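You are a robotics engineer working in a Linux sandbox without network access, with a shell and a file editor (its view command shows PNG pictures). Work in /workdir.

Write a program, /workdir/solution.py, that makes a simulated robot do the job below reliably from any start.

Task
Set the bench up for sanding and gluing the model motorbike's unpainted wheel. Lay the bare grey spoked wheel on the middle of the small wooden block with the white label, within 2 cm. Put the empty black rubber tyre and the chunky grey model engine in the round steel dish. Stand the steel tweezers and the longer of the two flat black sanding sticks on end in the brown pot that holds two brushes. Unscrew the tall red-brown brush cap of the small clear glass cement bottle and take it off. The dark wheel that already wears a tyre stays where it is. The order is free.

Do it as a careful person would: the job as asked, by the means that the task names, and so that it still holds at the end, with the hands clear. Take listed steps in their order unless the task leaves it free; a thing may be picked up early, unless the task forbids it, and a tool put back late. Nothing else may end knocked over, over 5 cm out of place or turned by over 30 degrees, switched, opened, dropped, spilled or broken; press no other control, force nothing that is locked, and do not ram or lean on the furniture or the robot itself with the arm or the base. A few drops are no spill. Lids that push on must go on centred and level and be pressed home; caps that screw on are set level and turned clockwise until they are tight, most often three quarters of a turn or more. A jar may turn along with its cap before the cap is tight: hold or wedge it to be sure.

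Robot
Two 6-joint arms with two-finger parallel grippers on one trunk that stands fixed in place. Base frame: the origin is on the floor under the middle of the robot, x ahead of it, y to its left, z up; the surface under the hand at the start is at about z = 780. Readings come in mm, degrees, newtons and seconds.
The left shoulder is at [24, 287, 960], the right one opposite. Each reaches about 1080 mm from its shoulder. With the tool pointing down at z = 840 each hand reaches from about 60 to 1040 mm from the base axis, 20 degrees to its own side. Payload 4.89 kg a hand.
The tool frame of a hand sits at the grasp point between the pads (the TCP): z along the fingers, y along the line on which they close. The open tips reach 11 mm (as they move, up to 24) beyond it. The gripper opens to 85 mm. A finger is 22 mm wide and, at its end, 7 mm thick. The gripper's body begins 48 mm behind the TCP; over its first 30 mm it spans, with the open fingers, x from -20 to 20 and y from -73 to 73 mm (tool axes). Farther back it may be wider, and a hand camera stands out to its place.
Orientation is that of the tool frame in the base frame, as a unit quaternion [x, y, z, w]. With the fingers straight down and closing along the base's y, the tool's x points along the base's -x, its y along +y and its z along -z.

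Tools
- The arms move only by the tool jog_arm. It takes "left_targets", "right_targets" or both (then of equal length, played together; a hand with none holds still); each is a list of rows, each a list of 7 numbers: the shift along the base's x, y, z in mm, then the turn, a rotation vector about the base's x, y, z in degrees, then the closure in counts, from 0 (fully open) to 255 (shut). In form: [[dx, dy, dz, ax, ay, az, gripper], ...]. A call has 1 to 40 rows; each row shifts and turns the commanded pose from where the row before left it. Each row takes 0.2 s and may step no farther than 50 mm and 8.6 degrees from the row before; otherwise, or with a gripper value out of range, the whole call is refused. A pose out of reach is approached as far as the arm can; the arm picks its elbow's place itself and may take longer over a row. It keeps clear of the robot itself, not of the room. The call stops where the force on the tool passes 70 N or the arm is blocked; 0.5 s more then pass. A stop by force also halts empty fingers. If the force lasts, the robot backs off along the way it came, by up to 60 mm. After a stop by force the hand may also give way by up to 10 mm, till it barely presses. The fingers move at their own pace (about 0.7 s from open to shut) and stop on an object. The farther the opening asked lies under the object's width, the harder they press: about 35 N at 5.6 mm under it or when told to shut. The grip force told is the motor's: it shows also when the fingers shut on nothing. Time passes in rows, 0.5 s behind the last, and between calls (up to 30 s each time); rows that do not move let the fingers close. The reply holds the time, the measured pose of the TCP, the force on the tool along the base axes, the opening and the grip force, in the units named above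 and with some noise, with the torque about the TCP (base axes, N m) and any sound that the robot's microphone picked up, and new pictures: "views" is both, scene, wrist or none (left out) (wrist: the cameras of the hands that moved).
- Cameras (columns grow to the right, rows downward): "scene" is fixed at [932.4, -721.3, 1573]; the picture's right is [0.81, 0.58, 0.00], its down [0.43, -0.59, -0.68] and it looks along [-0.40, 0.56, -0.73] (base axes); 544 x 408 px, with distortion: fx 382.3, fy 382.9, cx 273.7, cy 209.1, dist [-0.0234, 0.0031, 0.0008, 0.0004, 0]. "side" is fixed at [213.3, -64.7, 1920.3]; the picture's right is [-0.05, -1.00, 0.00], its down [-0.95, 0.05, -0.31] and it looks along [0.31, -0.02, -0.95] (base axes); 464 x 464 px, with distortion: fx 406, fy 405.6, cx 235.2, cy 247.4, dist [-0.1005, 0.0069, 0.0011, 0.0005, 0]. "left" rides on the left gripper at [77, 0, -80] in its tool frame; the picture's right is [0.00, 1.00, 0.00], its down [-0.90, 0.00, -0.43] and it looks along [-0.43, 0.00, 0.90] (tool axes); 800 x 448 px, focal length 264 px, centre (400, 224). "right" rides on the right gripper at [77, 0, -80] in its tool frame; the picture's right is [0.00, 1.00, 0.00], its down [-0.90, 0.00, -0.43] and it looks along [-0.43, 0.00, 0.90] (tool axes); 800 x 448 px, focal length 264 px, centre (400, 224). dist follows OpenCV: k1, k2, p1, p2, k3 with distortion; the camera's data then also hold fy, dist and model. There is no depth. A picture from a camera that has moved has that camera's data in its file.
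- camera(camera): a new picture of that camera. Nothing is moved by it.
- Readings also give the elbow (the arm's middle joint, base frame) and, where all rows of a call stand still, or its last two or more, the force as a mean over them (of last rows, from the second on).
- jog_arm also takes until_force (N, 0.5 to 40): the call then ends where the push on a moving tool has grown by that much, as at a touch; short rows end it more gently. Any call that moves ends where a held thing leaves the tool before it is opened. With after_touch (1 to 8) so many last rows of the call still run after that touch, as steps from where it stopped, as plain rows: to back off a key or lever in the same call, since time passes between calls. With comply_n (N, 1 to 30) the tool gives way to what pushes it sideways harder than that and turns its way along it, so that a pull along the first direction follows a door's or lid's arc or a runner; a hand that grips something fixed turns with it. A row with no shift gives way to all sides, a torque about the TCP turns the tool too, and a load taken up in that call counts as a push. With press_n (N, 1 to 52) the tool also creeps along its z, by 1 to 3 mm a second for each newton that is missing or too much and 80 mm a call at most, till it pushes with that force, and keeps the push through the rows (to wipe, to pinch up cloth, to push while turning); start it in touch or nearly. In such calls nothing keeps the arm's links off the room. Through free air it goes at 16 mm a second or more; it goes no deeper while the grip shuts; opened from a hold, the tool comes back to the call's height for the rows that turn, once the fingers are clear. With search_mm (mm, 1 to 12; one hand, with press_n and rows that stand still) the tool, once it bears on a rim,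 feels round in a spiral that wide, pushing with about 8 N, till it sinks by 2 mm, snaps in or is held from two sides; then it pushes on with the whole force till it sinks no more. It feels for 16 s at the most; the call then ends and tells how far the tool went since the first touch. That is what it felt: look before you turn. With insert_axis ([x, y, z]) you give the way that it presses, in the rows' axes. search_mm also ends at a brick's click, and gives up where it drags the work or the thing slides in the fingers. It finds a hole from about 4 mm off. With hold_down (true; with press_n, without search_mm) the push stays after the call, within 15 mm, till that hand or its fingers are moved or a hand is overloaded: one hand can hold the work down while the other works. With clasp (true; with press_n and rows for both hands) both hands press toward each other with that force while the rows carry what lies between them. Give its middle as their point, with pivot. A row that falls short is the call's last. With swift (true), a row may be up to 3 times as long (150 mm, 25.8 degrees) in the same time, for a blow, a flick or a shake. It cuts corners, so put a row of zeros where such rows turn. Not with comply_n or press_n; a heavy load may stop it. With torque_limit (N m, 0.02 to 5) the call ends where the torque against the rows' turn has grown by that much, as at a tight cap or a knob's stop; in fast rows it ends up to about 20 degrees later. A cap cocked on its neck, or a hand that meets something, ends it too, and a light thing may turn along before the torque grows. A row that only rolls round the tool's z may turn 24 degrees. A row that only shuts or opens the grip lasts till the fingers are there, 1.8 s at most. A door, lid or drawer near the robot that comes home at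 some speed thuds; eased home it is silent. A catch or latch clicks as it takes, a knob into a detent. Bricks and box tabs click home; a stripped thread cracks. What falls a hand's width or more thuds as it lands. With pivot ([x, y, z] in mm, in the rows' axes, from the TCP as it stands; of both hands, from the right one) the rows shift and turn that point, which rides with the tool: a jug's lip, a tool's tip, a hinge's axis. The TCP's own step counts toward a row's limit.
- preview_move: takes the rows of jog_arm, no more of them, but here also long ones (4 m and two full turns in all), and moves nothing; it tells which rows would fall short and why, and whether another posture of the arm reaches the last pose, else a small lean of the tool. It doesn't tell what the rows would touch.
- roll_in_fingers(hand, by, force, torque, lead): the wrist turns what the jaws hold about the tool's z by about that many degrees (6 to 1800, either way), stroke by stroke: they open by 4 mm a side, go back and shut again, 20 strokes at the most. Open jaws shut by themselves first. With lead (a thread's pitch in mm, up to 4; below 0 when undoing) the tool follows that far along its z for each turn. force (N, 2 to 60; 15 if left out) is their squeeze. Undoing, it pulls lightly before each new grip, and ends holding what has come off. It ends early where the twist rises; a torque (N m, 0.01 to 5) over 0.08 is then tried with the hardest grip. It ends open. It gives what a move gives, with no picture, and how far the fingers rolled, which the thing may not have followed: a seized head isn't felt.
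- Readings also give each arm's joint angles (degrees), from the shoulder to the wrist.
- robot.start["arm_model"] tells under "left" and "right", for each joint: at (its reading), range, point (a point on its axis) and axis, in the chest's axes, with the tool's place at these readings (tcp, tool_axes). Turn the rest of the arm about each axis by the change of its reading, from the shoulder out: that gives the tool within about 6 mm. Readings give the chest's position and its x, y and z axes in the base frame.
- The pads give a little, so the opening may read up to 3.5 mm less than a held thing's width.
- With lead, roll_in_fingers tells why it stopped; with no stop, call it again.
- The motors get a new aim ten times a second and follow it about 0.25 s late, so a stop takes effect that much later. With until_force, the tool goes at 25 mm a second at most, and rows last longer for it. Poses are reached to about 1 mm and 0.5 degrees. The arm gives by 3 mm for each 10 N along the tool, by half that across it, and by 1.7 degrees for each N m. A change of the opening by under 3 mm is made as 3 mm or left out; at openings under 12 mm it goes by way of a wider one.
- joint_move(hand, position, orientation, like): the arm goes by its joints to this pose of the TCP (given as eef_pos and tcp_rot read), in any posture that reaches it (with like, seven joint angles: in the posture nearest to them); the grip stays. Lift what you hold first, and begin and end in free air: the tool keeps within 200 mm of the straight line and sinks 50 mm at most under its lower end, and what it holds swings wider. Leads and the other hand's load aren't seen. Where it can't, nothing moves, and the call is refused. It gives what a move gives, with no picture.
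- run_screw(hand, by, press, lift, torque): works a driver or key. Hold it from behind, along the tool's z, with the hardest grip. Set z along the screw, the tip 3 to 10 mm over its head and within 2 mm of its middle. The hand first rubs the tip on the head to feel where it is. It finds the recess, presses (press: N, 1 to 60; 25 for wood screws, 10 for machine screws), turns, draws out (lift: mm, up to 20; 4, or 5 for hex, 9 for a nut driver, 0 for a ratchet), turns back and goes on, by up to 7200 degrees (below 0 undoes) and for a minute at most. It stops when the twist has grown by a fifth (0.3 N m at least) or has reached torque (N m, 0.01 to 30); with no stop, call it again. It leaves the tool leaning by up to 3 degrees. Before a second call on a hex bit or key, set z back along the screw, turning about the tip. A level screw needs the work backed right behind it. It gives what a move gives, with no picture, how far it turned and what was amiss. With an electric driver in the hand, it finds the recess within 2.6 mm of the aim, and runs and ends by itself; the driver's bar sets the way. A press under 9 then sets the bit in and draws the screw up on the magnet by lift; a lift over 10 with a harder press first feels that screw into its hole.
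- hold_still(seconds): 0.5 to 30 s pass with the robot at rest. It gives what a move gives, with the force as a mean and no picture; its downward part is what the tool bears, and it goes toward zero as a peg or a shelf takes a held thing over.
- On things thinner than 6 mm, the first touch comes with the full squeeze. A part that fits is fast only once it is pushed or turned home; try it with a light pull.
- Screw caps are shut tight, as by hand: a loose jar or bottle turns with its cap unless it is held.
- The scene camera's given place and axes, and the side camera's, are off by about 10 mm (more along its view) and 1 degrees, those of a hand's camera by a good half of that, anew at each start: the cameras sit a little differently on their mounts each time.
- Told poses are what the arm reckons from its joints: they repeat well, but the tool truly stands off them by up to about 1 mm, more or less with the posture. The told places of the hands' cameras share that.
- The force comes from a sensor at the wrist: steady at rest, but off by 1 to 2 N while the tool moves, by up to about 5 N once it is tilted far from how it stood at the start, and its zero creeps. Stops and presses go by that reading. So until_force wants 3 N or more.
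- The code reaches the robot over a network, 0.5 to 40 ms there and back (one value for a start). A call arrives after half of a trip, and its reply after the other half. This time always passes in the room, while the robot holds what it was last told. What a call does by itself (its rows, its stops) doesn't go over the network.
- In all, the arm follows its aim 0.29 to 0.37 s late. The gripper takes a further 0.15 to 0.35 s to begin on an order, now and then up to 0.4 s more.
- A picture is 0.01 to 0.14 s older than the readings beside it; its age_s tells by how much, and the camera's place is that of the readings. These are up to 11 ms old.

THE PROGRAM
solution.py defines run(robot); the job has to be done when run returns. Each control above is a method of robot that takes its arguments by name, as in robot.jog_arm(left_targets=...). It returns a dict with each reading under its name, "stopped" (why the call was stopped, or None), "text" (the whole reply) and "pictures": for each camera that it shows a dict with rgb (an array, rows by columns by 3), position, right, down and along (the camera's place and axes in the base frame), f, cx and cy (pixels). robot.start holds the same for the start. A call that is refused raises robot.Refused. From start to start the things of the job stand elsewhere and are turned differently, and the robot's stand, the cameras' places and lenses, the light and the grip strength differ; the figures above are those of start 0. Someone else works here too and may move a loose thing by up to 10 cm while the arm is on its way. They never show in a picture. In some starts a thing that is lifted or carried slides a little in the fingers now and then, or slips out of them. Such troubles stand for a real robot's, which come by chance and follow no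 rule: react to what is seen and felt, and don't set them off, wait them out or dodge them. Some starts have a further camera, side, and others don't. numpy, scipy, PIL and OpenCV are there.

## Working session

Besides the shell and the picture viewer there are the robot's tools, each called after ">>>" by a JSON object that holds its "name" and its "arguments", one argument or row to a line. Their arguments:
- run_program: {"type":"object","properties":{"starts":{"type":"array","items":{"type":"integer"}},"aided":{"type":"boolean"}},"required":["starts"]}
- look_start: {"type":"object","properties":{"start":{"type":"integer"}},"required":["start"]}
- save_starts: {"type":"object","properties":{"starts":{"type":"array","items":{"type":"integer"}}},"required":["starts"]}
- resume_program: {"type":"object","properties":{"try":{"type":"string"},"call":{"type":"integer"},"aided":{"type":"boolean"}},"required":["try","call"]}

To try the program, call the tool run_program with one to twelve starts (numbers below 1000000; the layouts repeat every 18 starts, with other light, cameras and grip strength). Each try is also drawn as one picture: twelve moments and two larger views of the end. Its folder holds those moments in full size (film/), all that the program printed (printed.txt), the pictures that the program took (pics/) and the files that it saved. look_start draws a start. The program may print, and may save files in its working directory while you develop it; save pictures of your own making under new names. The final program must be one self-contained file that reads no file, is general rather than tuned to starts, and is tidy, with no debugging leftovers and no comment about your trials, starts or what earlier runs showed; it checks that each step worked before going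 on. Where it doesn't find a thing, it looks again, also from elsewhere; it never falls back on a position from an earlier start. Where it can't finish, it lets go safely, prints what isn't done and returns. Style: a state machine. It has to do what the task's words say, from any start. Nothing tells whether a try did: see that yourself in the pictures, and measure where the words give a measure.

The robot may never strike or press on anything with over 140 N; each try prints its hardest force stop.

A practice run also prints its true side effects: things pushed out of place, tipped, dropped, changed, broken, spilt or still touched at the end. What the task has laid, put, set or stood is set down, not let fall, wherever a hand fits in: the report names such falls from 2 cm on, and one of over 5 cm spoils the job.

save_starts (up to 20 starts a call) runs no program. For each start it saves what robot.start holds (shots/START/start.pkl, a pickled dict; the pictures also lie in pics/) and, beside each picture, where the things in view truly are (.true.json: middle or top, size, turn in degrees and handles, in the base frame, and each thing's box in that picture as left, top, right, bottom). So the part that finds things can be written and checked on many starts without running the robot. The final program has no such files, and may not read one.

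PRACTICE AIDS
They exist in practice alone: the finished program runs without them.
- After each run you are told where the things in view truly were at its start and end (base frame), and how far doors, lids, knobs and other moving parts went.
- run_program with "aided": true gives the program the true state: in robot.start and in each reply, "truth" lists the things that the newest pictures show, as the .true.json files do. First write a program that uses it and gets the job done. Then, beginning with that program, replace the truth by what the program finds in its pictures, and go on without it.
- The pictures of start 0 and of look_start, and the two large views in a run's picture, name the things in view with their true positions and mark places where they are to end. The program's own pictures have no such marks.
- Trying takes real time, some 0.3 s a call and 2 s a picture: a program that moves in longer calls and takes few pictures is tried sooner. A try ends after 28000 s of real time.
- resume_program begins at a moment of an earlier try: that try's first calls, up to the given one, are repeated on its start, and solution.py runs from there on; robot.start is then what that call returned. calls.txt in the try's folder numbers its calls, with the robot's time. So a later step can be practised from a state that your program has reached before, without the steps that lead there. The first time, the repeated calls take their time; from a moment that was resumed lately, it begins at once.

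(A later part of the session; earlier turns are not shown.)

View /workdir/view/a.png

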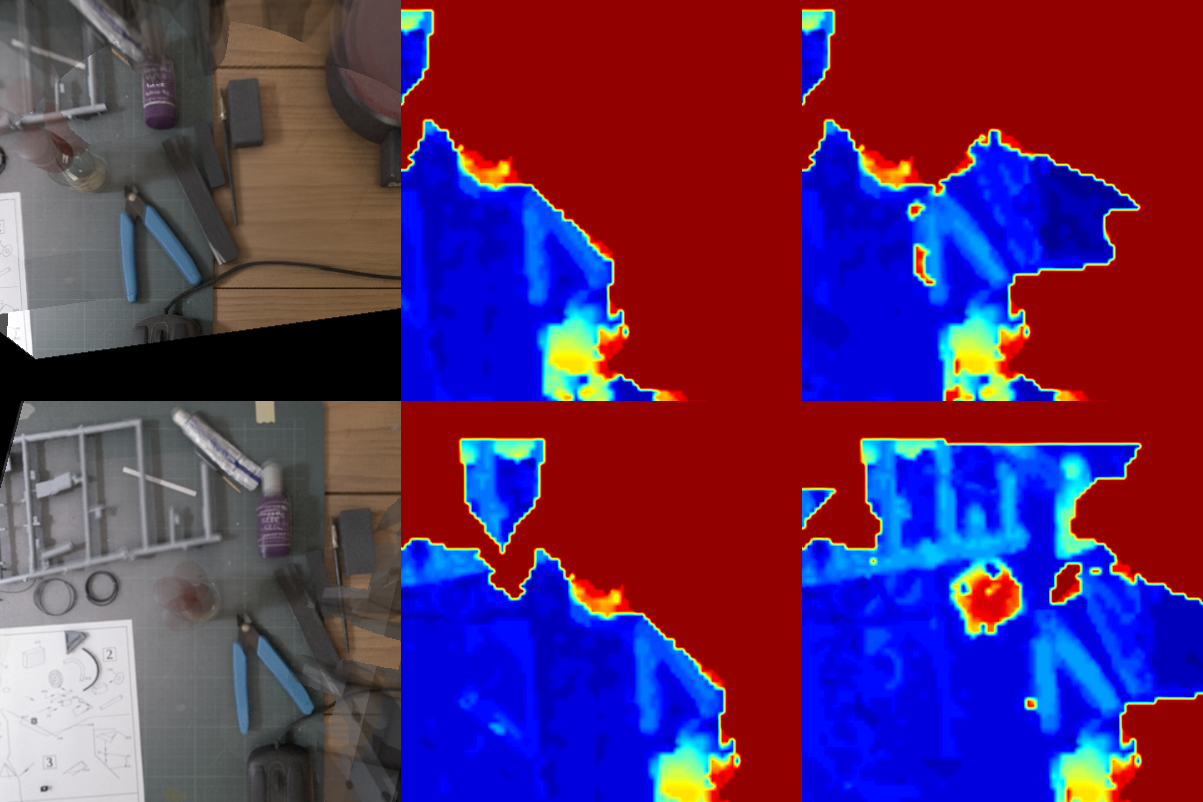

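```bash
cd /workdir && ls -la . src dev tools && wc -l src/*.py && cat build.sh
```

```text
.:
total 156
drwxr-xr-x 12 agent agent   4096 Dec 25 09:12 .
drwxr-xr-x 22 root  root    4096 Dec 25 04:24 ..
drwxr-xr-x  2 agent agent   4096 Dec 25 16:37 __pycache__
-rwxr-xr-x  1 agent agent    181 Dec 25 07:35 build.sh
drwxr-xr-x  2 agent agent   4096 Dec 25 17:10 dev
drwxr-xr-x  5 agent agent   4096 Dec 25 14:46 old
drwxr-xr-x  2 agent agent   4096 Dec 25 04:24 pics
drwxr-xr-x 80 agent agent   4096 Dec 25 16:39 runs
drwxr-xr-x 20 agent agent   4096 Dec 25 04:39 shots
-rw-r--r--  1 agent agent 104527 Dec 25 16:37 solution.py
drwxr-xr-x  2 agent agent   4096 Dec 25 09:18 src
drwxr-xr-x  3 agent agent   4096 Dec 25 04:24 start0
drwxr-xr-x  2 agent agent   4096 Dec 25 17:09 tools
drwxr-xr-x  2 agent agent   4096 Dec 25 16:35 view

dev:
total 316
drwxr-xr-x  2 agent agent 4096 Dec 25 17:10 .
drwxr-xr-x 12 agent agent 4096 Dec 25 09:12 ..
-rw-r--r--  1 agent agent 2246 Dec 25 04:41 base.py
-rw-r--r--  1 agent agent 2926 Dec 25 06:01 collect.py
-rw-r--r--  1 agent agent 1302 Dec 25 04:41 e1.py
-rw-r--r--  1 agent agent 1267 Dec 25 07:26 e10.py
-rw-r--r--  1 agent agent 2265 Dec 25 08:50 e11.py
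-rw-r--r--  1 agent agent 2035 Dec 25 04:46 e2.py
-rw-r--r--  1 agent agent 5563 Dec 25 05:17 e3.py
-rw-r--r--  1 agent agent 5965 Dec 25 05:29 e4.py
-rw-r--r--  1 agent agent 3678 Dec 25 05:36 e5.py
-rw-r--r--  1 agent agent 2832 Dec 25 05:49 e6.py
-rw-r--r--  1 agent agent 1025 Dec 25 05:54 e7.py
-rw-r--r--  1 agent agent  711 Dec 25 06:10 e8.py
-rw-r--r--  1 agent agent  976 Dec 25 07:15 e9.py
-rw-r--r--  1 agent agent  224 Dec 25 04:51 m3.npy
-rw-r--r--  1 agent agent 9401 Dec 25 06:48 old_25_find.py
-rw-r--r--  1 agent agent  955 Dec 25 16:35 t_131.py
-rw-r--r--  1 agent agent  504 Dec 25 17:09 t_134.py
-rw-r--r--  1 agent agent 1428 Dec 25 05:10 t_acc.py
-rw-r--r--  1 agent agent  750 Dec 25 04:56 t_arm.py
-rw-r--r--  1 agent agent  784 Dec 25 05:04 t_cal.py
-rw-r--r--  1 agent agent 1055 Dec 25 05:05 t_cal2.py
-rw-r--r--  1 agent agent 2908 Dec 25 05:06 t_cal3.py
-rw-r--r--  1 agent agent 1746 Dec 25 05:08 t_cal4.py
-rw-r--r--  1 agent agent 1044 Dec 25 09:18 t_check.py
-rw-r--r--  1 agent agent 1381 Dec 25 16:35 t_conf.py
-rw-r--r--  1 agent agent 1279 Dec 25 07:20 t_d2.py
-rw-r--r--  1 agent agent 1235 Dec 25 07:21 t_d3.py
-rw-r--r--  1 agent agent  622 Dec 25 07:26 t_d4.py
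-rw-r--r--  1 agent agent  406 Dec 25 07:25 t_d5.py
-rw-r--r--  1 agent agent 1146 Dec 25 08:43 t_d6.py
-rw-r--r--  1 agent agent 1371 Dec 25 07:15 t_dbg.py
-rw-r--r--  1 agent agent 2271 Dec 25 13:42 t_droop.py
-rw-r--r--  1 agent agent  626 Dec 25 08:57 t_end.py
-rw-r--r--  1 agent agent 2481 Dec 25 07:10 t_find.py
-rw-r--r--  1 agent agent 1559 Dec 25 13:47 t_flat.py
-rw-r--r--  1 agent agent 2522 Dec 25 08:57 t_held.py
-rw-r--r--  1 agent agent  429 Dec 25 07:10 t_lamp.py
-rw-r--r--  1 agent agent 1015 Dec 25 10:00 t_lamp2.py
-rw-r--r--  1 agent agent 1457 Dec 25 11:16 t_lean.py
-rw-r--r--  1 agent agent  556 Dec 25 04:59 t_plan.py
-rw-r--r--  1 agent agent 4115 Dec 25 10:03 t_plan2.py
-rw-r--r--  1 agent agent  656 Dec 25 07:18 t_prev.py
-rw-r--r--  1 agent agent  657 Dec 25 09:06 t_ring.py
-rw-r--r--  1 agent agent 1060 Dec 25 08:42 t_slide.py
-rw-r--r--  1 agent agent  672 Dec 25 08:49 t_slide2.py
-rw-r--r--  1 agent agent 2230 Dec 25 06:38 t_sw2.py
-rw-r--r--  1 agent agent 2271 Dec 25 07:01 t_sw3.py
-rw-r--r--  1 agent agent 1010 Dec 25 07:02 t_sw4.py
-rw-r--r--  1 agent agent  339 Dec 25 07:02 t_sw5.py
-rw-r--r--  1 agent agent 1792 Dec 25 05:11 t_sweep.py
-rw-r--r--  1 agent agent 1465 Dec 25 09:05 t_tyre.py
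-rw-r--r--  1 agent agent  671 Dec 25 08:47 v_after.py
-rw-r--r--  1 agent agent  565 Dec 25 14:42 v_at.py
-rw-r--r--  1 agent agent  760 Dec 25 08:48 v_clut.py
-rw-r--r--  1 agent agent 1091 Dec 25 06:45 v_eng.py
-rw-r--r--  1 agent agent  296 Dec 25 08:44 v_held.py
-rw-r--r--  1 agent agent  439 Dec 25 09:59 v_lamp.py
-rw-r--r--  1 agent agent  799 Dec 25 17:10 v_map.py
-rw-r--r--  1 agent agent  560 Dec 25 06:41 v_obj.py
-rw-r--r--  1 agent agent  719 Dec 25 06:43 v_obj2.py
-rw-r--r--  1 agent agent  485 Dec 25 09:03 v_pot.py
-rw-r--r--  1 agent agent  904 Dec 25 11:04 v_relief.py
-rw-r--r--  1 agent agent  491 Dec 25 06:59 v_sur.py
-rw-r--r--  1 agent agent  426 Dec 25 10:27 v_tag.py
-rw-r--r--  1 agent agent  572 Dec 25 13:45 v_tmp.py
-rw-r--r--  1 agent agent  977 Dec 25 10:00 v_track.py
-rw-r--r--  1 agent agent  620 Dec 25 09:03 v_tyre.py
-rw-r--r--  1 agent agent  871 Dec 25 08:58 v_wheel.py
-rw-r--r--  1 agent agent 3323 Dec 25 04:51 vis0.py
-rw-r--r--  1 agent agent 8597 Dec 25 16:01 wrap.py

src:
total 120
drwxr-xr-x  2 agent agent  4096 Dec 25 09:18 .
drwxr-xr-x 12 agent agent  4096 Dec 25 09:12 ..
-rw-r--r--  1 agent agent   775 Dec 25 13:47 00_head.py
-rw-r--r--  1 agent agent  7289 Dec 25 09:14 10_arm.py
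-rw-r--r--  1 agent agent 11344 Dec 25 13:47 20_view.py
-rw-r--r--  1 agent agent 16915 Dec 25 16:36 25_find.py
-rw-r--r--  1 agent agent 10875 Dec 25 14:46 30_rig.py
-rw-r--r--  1 agent agent 14158 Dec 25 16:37 40_bench.py
-rw-r--r--  1 agent agent 14382 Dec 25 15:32 50_cargo.py
-rw-r--r--  1 agent agent  3489 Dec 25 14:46 55_cap.py
-rw-r--r--  1 agent agent 16703 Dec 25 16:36 60_job.py

tools:
total 32
drwxr-xr-x  2 agent agent 4096 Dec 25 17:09 .
drwxr-xr-x 12 agent agent 4096 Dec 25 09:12 ..
-rwxr-xr-x  1 agent agent  230 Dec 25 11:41 brief.sh
-rw-r--r--  1 agent agent 2949 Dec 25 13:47 data.py
-rw-r--r--  1 agent agent  834 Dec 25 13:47 logs.py
-rw-r--r--  1 agent agent 3239 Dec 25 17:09 replay.py
-rw-r--r--  1 agent agent  158 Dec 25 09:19 sub.py
-rw-r--r--  1 agent agent  306 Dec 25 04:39 truth.py
   20 src/00_head.py
  143 src/10_arm.py
  212 src/20_view.py
  303 src/25_find.py
  206 src/30_rig.py
  246 src/40_bench.py
  278 src/50_cargo.py
   59 src/55_cap.py
  393 src/60_job.py
 1860 total
#!/bin/bash
cd /workdir; if [ "$1" = dev ]; then cat src/*.py dev/wrap.py > solution.py; else cat src/*.py > solution.py; fi; python3 -m py_compile solution.py && wc -l solution.py
```

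```bash
cd /workdir && cat src/00_head.py src/10_arm.py src/20_view.py
```

```text
"""Sets a model maker's bench up for sanding and gluing a wheel.

Lengths are in mm, angles in degrees, places in the robot's base frame.
A hand pose is (x, y, z, yaw, tilt), with the jaws always closing level. At yaw 0 and tilt 0 the
fingers point down and the camera is on the robot's side; a positive tilt leans the fingertips
away from the camera's side, towards the direction of yaw.
"""
import itertools
from contextlib import suppress
from dataclasses import dataclass, replace
from functools import cached_property

import cv2
import numpy as np
from scipy import fft, ndimage
from scipy.optimize import least_squares
from scipy.spatial.transform import Rotation

BENCH = 780.0           # the wooden top
MAT = BENCH + 3.0       # the cutting mat and the sheet on it


# ---------------------------------------------------------------------------- geometry and arms

CAMERA_IN_TOOL = np.array([77.0, 0.0, -80.0])
FULL_OPEN = 85.0
NO_LOAD = np.zeros((0, 4))


def heading(angle):
    """Level unit vectors in the given directions."""
    a = np.radians(angle)
    return np.stack([np.cos(a), np.sin(a), np.zeros_like(a)], -1)


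def bearing(vector):
    return float(np.degrees(np.arctan2(vector[1], vector[0])))


def wrap(angle, period=360.0):
    return (angle + period / 2) % period - period / 2


def tool_axes(poses):
    """Rotation matrices (columns: the tool's x, y, z) of hand poses."""
    poses = np.asarray(poses, float)
    ahead, tilt = heading(poses[..., 3]), np.radians(poses[..., 4])[..., None]
    up = np.array([0.0, 0.0, 1.0])
    return np.stack([-ahead * np.cos(tilt) - up * np.sin(tilt), heading(poses[..., 3] + 90),
                     ahead * np.sin(tilt) - up * np.cos(tilt)], -1)


def pose_with(point, in_tool, yaw, tilt):
    """The hand pose that brings a point given in the tool frame to a place in the room."""
    axes = tool_axes([0, 0, 0, yaw, tilt])
    return np.array([*(np.asarray(point, float) - axes @ np.asarray(in_tool, float)), yaw, tilt])


def raised(pose, by):
    return np.asarray(pose, float) + [0, 0, by, 0, 0]


def drawn_back(pose, by):
    """A pose moved back along its fingers."""
    return pose - np.r_[by * tool_axes(pose)[:, 2], 0, 0]


def between(start, goal, step=45.0, turn=8.0):
    """Poses from start (left out) to goal, one for each row of a move."""
    change = np.asarray(goal, float) - start
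    count = int(np.ceil(max(np.linalg.norm(change[:3]) / step, np.hypot(*change[3:]) / turn, 1)))
    return start + change * (np.arange(1, count + 1) / count)[:, None]


def tip_reach(opening):
    """How far the fingertips stand beyond the TCP; the linkage swings them out as they shut."""
    return 57.0 * np.sqrt(1 - (opening / 114.0 - 0.087) ** 2) - 32.5


def hand_balls(opening):
    """The hand as balls (x, y, z, radius) in the tool frame; the first four are the fingers."""
    half, tip = opening / 2, tip_reach(opening)
    pairs = [(half + 6, tip - 11, 13), (half + 6, tip - 28, 13), (half + 13, tip - 52, 22), (52, -72, 23), (15, -72, 27)]
    balls = [(0, side * y, z, r) for y, z, r in pairs for side in (-1, 1)]
    return np.array(balls + [(0, 0, -130, 42), (0, 0, -185, 42), (0, 0, -242, 58), (-41, 0, -97, 23), (82, 0, -98, 21)], float)


class Arm:
    """One arm: its closed-form kinematics, and the pose and opening it was last told."""

    def __init__(self, name, start):
        self.name = name
        self.inward = 1.0 if name == "right" else -1.0
        model = start["arm_model"][name]
        point = np.array(model["point"]) + start["chest position"]
        hinge = np.array(model["axis"][1])
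        self.limits = np.array(model["range"])
        self.base = point[0]
        self.upper = np.linalg.norm(np.cross(point[3] - point[1], hinge))
        self.fore = np.linalg.norm(np.cross(point[4] - point[3], hinge))
        self.offset = abs((point[5] - point[0]) @ hinge)
        self.link = np.linalg.norm(np.cross(point[6] - point[5], model["axis"][6]))
        self.hand = abs((np.array(model["tcp"]) + start["chest position"] - point[5]) @ model["axis"][6])
        self.rest = np.array([330.0, -690.0 * self.inward, 1060.0, -20.0 * self.inward, 0.0])
        self.opening = FULL_OPEN
        self.load = NO_LOAD     # what the hand holds, as balls in the tool frame
        self.adopt(start)

    def measured(self, reply):
        """The pose that the readings tell, with the yaw unwrapped as the wrist's joint has it."""
        axes = Rotation.from_quat(reply[self.name + "_tcp_rot"]).as_matrix()
        joints = reply[self.name + "_joint angles"]
        near = self.inward * (joints[0] - joints[6])
        yaw = near + wrap(bearing(axes[:, 1]) - 90 - near)
        tilt = np.degrees(np.arctan2(axes[:, 2] @ heading(yaw), -axes[2, 2]))
        return np.array([*reply[self.name + "_eef_pos"], yaw, tilt])

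    def adopt(self, reply):
        """Takes the measured pose for the commanded one, as after a stop."""
        self.pose = self.measured(reply)
        self.axes = Rotation.from_quat(reply[self.name + "_tcp_rot"]).as_matrix()

    def posture(self, poses, opening=None):
        """For each pose: degrees to the nearest joint limit (negative out of reach) and the arm's balls."""
        poses = np.atleast_2d(poses)
        axes = tool_axes(poses)
        tool_x, tool_z = axes[:, :, 0], axes[:, :, 2]
        wrist = poses[:, :3] - self.hand * tool_z
        out = wrist[:, :2] - self.base[:2]
        radius = np.maximum(np.linalg.norm(out, axis=1), self.offset + 1e-6)
        pan = np.degrees(np.arctan2(out[:, 1], out[:, 0]) - self.inward * np.arcsin(self.offset / radius))
        ahead, across = heading(pan), heading(pan + 90)
        link = np.cross(tool_z, across)
        link /= np.linalg.norm(link, axis=1, keepdims=True)
        inward = self.inward * across
        fore_end = wrist - self.link * link - self.offset * inward
        far, high = np.sum((fore_end - self.base) * ahead, 1), fore_end[:, 2] - self.base[2]
        cosine = (far ** 2 + high ** 2 - self.upper ** 2 - self.fore ** 2) / (2 * self.upper * self.fore)
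        elbow = np.arccos(np.clip(cosine, -1, 1))
        shoulder = np.arctan2(far, high) - np.arctan2(self.fore * np.sin(elbow), self.upper + self.fore * np.cos(elbow))
        pitch = np.arctan2(-link[:, 2], np.sum(link * ahead, 1))
        roll = np.degrees(np.arctan2(np.sum(np.cross(link, tool_x) * tool_z, 1), -np.sum(link * tool_x, 1)))
        roll = poses[:, 3] - pan + wrap(roll - poses[:, 3] + pan)
        joints = np.column_stack([self.inward * pan, *np.degrees([shoulder, elbow, shoulder + elbow - pitch]), roll])
        limits = self.limits[[0, 1, 3, 4, 6]] + [[0, 0], [0, 0], [8, 0], [0, 0], [0, 0]]
        slack = np.minimum(joints - limits[:, 0], limits[:, 1] - joints).min(1)
        bend = np.degrees(np.arccos(np.abs(np.sum(tool_z * across, 1))))
        slack = np.min([slack, (radius - self.offset - 50) / 2, bend - 15], 0)

        elbow_at = self.base + self.upper * (ahead * np.sin(shoulder)[:, None] + [0, 0, 1] * np.cos(shoulder)[:, None])
        links = [(wrist - self.link * link, 48), (wrist - self.link * link / 2, 45), (fore_end + 65 * inward, 45),
                 (fore_end - 8 * inward, 50), (elbow_at, 65), (elbow_at + 138 * inward, 70)]
        links += [(elbow_at + (fore_end - elbow_at) * k, 47) for k in np.linspace(0.17, 0.85, 5)]
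        links += [(self.base + (elbow_at - self.base) * k + 138 * inward, 60) for k in np.linspace(0.15, 0.8, 5)]
        local = np.vstack([hand_balls(self.opening if opening is None else opening), self.load])
        hand = poses[:, None, :3] + np.einsum("nij,kj->nki", axes, local[:, :3])
        centres = np.concatenate([hand, np.stack([c for c, _ in links], 1)], 1)
        return slack, centres, np.r_[local[:, 3], [r for _, r in links]]

    def yaws(self, yaw, near):
        """The unwrapped values of a yaw that the wrist may reach at a place."""
        out = bearing(np.asarray(near)[:2] - self.base[:2])
        return [y for y in out + wrap(yaw - out) + np.array([-360, 0, 360]) if abs(y - out) < 230]


# ---------------------------------------------------------------------------- pictures

WIDEST_SLANT = 1.28     # tangent of the widest angle from the vertical at which a view is used


@dataclass
class Grid:
    """A level raster over the bench: rows run along x, columns along y."""
    x: float
    y: float
    rows: int
    cols: int
    cell: float = 1.0

    @classmethod
    def around(cls, centre, half, cell=1.0):
        count = int(2 * half / cell) + 1
        return cls(centre[0] - half, centre[1] - half, count, count, cell)

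    def crop(self, centre, half):
        """The part of the grid near a place, and the cells that it takes up."""
        ends = (np.asarray(centre)[:2] + [[-half], [half]] - [self.x, self.y]) / self.cell
        (top, left), (bottom, right) = np.clip(ends, 0, [self.rows, self.cols]).astype(int).tolist()
        return Grid(*self.place(top, left), bottom - top, right - left, self.cell), np.s_[top:bottom, left:right]

    def holds(self, place):
        return 0 <= place[0] - self.x < self.rows * self.cell and 0 <= place[1] - self.y < self.cols * self.cell

    def place(self, row, col):
        return np.stack([self.x + np.asarray(row) * self.cell, self.y + np.asarray(col) * self.cell], -1)

    def points(self):
        return self.place(*np.mgrid[:self.rows, :self.cols])

    def sample(self, image, points):
        """Values of a raster at places on the bench."""
        points = np.asarray(points, float)
        index = [(points[..., 0] - self.x) / self.cell, (points[..., 1] - self.y) / self.cell]
        if image.ndim == 3:
            return np.stack([self.sample(image[..., k], points) for k in range(image.shape[2])], -1)
        return ndimage.map_coordinates(image, np.reshape(index, (2, -1)), order=1, mode="nearest").reshape(points.shape[:-1])


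def finger_hulls(opening):
    """Corner points, in the tool frame, of the convex parts of the hand that its camera sees."""
    half, tip = opening / 2, tip_reach(opening)
    pad = [(11, half, tip), (11, half + 8, tip), (11, half + 13, tip - 12), (11, half, tip - 38), (11, half + 13, tip - 38)]
    link = [(15, half - 3, tip - 38), (15, half + 14, tip - 38), (15, half + 32, tip - 45), (20, 66, -75),
            (20, 60, -92), (20, 4, -75), (20, half - 8, tip - 48)]
    palm = [(20, 0, -47), (20, 20, -47), (20, 40, -70), (20, 0, -90)]
    return [np.array([(a * x, side * y, z) for x, y, z in part for a in (-1, 1)]) for part in (pad, link, palm) for side in (-1, 1)]


def tones(rgb):
    """Lightness and two hues on a log scale, in units of the faintest step per mm that counts as an edge."""
    red, green, blue = cv2.split(np.log(cv2.GaussianBlur(np.float32(rgb), (0, 0), 0.6) + 15))
    hues = [cv2.GaussianBlur(hue, (0, 0), 1.0) for hue in (red - green, 0.7 * (green - blue))]
    return cv2.merge([(red + green + blue) / 3, *hues]) / 0.04


def ink(rgb):
    """How each tone stands out from the commonest one around it."""
    usual = cv2.medianBlur(np.ascontiguousarray(rgb[2::4, 2::4], np.uint8), 21)
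    return tones(rgb) - cv2.resize(tones(usual), rgb.shape[1::-1])


def grain(tone):
    """The fine pattern of lightness and hue, evened out in strength."""
    band = (tone - cv2.GaussianBlur(tone, (0, 0), 4))[..., :2]
    return band / np.sqrt(cv2.GaussianBlur(np.sum(band * band, 2), (0, 0), 4) + 1)[..., None]


def edge_field(tone):
    """Clearness and direction of the edges in a picture, as the two components of the doubled angle."""
    dx, dy = (cv2.Sobel(tone, -1, *order, scale=1 / 8) for order in ((1, 0), (0, 1)))
    xx, yy, xy = (cv2.GaussianBlur(cv2.transform(p, np.ones((1, 3))), (0, 0), 0.8) for p in (dx * dx, dy * dy, dx * dy))
    return cv2.merge([xx - yy, 2 * xy]) / (0.6 * (xx + yy + cv2.GaussianBlur(xx + yy, (0, 0), 3)) + 1)[..., None]


def pick(image, pixels):
    """Values of an image at a two-dimensional array of pixel places."""
    return cv2.remap(image, pixels.astype(np.float32), None, cv2.INTER_LINEAR)


class View:
    """A hand camera's picture, with the camera's pose and the pixels that the robot itself does not hide."""

    def __init__(self, picture, hand, hulls, balls, mount=None):
        self.hand, self.hulls, self.balls = hand, hulls, balls
        self.rgb = np.asarray(picture["rgb"], np.uint8)
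        self.focal = picture["f"]
        self.centre = np.array([picture["cx"], picture["cy"]]) - 0.5
        self.told_eye = np.array(picture["position"], float)
        self.told_axes = Rotation.from_matrix(np.array([picture[k] for k in ("right", "down", "along")]).T).as_matrix()
        self.remount(np.zeros(6) if mount is None else mount)
        self.mask_robot(margin=45 if mount is None else 13)
        self.tone = tones(self.rgb)
        self.edges = edge_field(self.tone)

    def remount(self, mount):
        """Corrects the told pose by how the camera really sits: a rotation vector and a shift in its own axes."""
        self.axes = self.told_axes @ Rotation.from_rotvec(mount[:3], degrees=True).as_matrix()
        self.eye = self.told_eye + self.told_axes @ mount[3:]

    def mask_robot(self, margin):
        height, width = self.rgb.shape[:2]
        rays = self.rays(np.stack(np.meshgrid(np.arange(2, width, 4), np.arange(2, height, 4)), -1))
        offset = self.balls[:, :3] - self.eye
        tangent = np.sqrt(np.maximum(np.sum(offset ** 2, 1) - self.balls[:, 3] ** 2, 1))
        hidden = cv2.resize((rays @ offset.T > tangent).any(-1).astype(np.uint8), (width, height), interpolation=cv2.INTER_NEAREST)
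        for hull in self.hulls:
            corners = np.clip(self.project(hull), -5000, 5000).astype(np.int32)
            cv2.fillConvexPoly(hidden, cv2.convexHull(corners), 1)
        self.free = 1 - cv2.dilate(hidden, np.ones((margin, margin), np.uint8)).astype(np.float32)
        self.free[[0, 1, -2, -1]] = self.free[:, [0, 1, -2, -1]] = 0

    def project(self, points):
        local = (np.asarray(points, float) - self.eye) @ self.axes
        return local[..., :2] / np.maximum(local[..., 2:], 1.0) * self.focal + self.centre

    def rays(self, pixels):
        flat = (np.asarray(pixels, float) - self.centre) / self.focal
        rays = np.concatenate([flat, np.ones_like(flat[..., :1])], -1) @ self.axes.T
        return rays / np.linalg.norm(rays, axis=-1, keepdims=True)

    def facing(self, points):
        """1 for points straight under the camera, falling to 0 where the slant is too great to judge them."""
        offset = np.asarray(points, float) - self.eye
        return np.maximum(1 - (offset[..., 0] ** 2 + offset[..., 1] ** 2) / (WIDEST_SLANT * offset[..., 2]) ** 2, 0)

    def flatten(self, image, grid, z):
        """An image of this view as seen from straight above, true to scale for things at height z."""
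        lens = np.array([[self.focal, 0, self.centre[0]], [0, self.focal, self.centre[1]], [0, 0, 1]])
        plane = np.array([[0, grid.cell, grid.x - self.eye[0]], [grid.cell, 0, grid.y - self.eye[1]], [0, 0, z - self.eye[2]]])
        return cv2.warpPerspective(image, lens @ self.axes.T @ plane, (grid.cols, grid.rows),
                                   flags=cv2.INTER_LINEAR | cv2.WARP_INVERSE_MAP)

    def weight(self, grid, z):
        """How well this view sees each cell at height z: 1 from straight above, 0 if hidden or too slanted."""
        xs = grid.x + grid.cell * np.arange(grid.rows, dtype=np.float32)[:, None] - np.float32(self.eye[0])
        ys = grid.y + grid.cell * np.arange(grid.cols, dtype=np.float32)[None] - np.float32(self.eye[1])
        slant = (xs ** 2 + ys ** 2) / np.float32(((self.eye[2] - z) * WIDEST_SLANT) ** 2)
        return np.maximum(1 - slant, 0) * (self.flatten(self.free, grid, z) > 0.99)


def shared_spots(views):
    """Spots of the bench that two views share, as rows: the two views, the ray of each in its own axes, the height."""
    sift = cv2.SIFT_create(3000, contrastThreshold=0.015)
    spots = []
    for view in views:
        grid = Grid.around(view.eye[:2] + 100 * view.axes[:2, 2], 400)
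        colour = view.flatten(np.float32(view.rgb), grid, MAT)
        seen = cv2.erode((view.weight(grid, MAT) > 0).astype(np.uint8), np.ones((9, 9), np.uint8))
        keys, codes = sift.detectAndCompute(colour.mean(2).astype(np.uint8), seen)
        places = np.array([[*grid.place(k.pt[1], k.pt[0]), MAT] for k in keys]).reshape(-1, 3)
        red, _, blue = grid.sample(cv2.blur(colour, (9, 9)), places).T
        spots.append((places, view.rays(view.project(places)) @ view.axes, codes, np.where(red > 1.5 * blue, BENCH, MAT)))
    rows = []
    for (i, a), (j, b) in itertools.combinations(enumerate(spots), 2):
        if min(len(a[0]), len(b[0])) < 10:
            continue
        near = (np.linalg.norm(a[0][:, None, :2] - b[0][None, :, :2], axis=2) < 40).astype(np.uint8)
        matches = [m[0] for m in cv2.BFMatcher().knnMatch(a[2], b[2], 2, mask=near)
                   if len(m) == 2 and m[0].distance < 0.6 * m[1].distance]
        if len(matches) > 8:
            rows += [[i, j, *a[1][m.queryIdx], *b[1][m.trainIdx], a[3][m.queryIdx]] for m in matches]
    return np.array(rows).reshape(-1, 9)


def adjust(views, mount, doubt):
    """Corrects the views' poses so that their rays to shared spots meet on the bench.

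    All share one mount, within doubt of the given one; each may be off a little on its own as well.
    Returns the mount, or None if the views do not agree."""
    rows = shared_spots(views)
    if len(rows) < 40:
        return None
    first, second, level = rows[:, 0].astype(int), rows[:, 1].astype(int), rows[:, 8]
    told_axes, told_eyes = np.array([v.told_axes for v in views]), np.array([v.told_eye for v in views])

    def mounts(unknown):
        return mount + unknown[:6] * np.repeat(doubt, 3) + unknown[6:].reshape(-1, 6) * np.repeat([0.06, 0.5], 3)

    def misses(unknown):
        """Pixels by which the second view misses each spot: across and along the line of its unknown height."""
        each = mounts(unknown)
        axes = told_axes @ Rotation.from_rotvec(each[:, :3], degrees=True).as_matrix()
        eyes = told_eyes + np.einsum("nij,nj->ni", told_axes, each[:, 3:])
        ray = np.einsum("nij,nj->ni", axes[first], rows[:, 2:5])
        pixels = []
        for z in (level, level + 1):
            spot = eyes[first] + ray * ((z - eyes[first, 2]) / ray[:, 2])[:, None]
            local = np.einsum("nji,nj->ni", axes[second], spot - eyes[second])
            pixels.append((local[:, :2] / local[:, 2:] - rows[:, 5:7] / rows[:, 7:8]) * views[0].focal)
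        miss, drift = pixels[0], pixels[1] - pixels[0]
        rate = np.linalg.norm(drift, axis=1) + 1e-9
        return (miss[:, 0] * drift[:, 1] - miss[:, 1] * drift[:, 0]) / rate, np.sum(miss * drift, 1) / rate / (1 + 3 * rate)

    def costs(unknown, tolerance):
        miss = np.concatenate(misses(unknown)) / tolerance
        return np.concatenate([np.sign(miss) * np.sqrt(np.log1p(miss ** 2)), unknown])

    unknown = np.zeros(6 + 6 * len(views))
    for tolerance in (3.0, 0.5):
        unknown = least_squares(costs, unknown, args=(tolerance,), max_nfev=12).x
    if np.sum(np.hypot(*misses(unknown)) < 1) < max(60, len(rows) / 5):
        return None
    for view, each in zip(views, mounts(unknown)):
        view.remount(each)
    return mount + unknown[:6] * np.repeat(doubt, 3)
```

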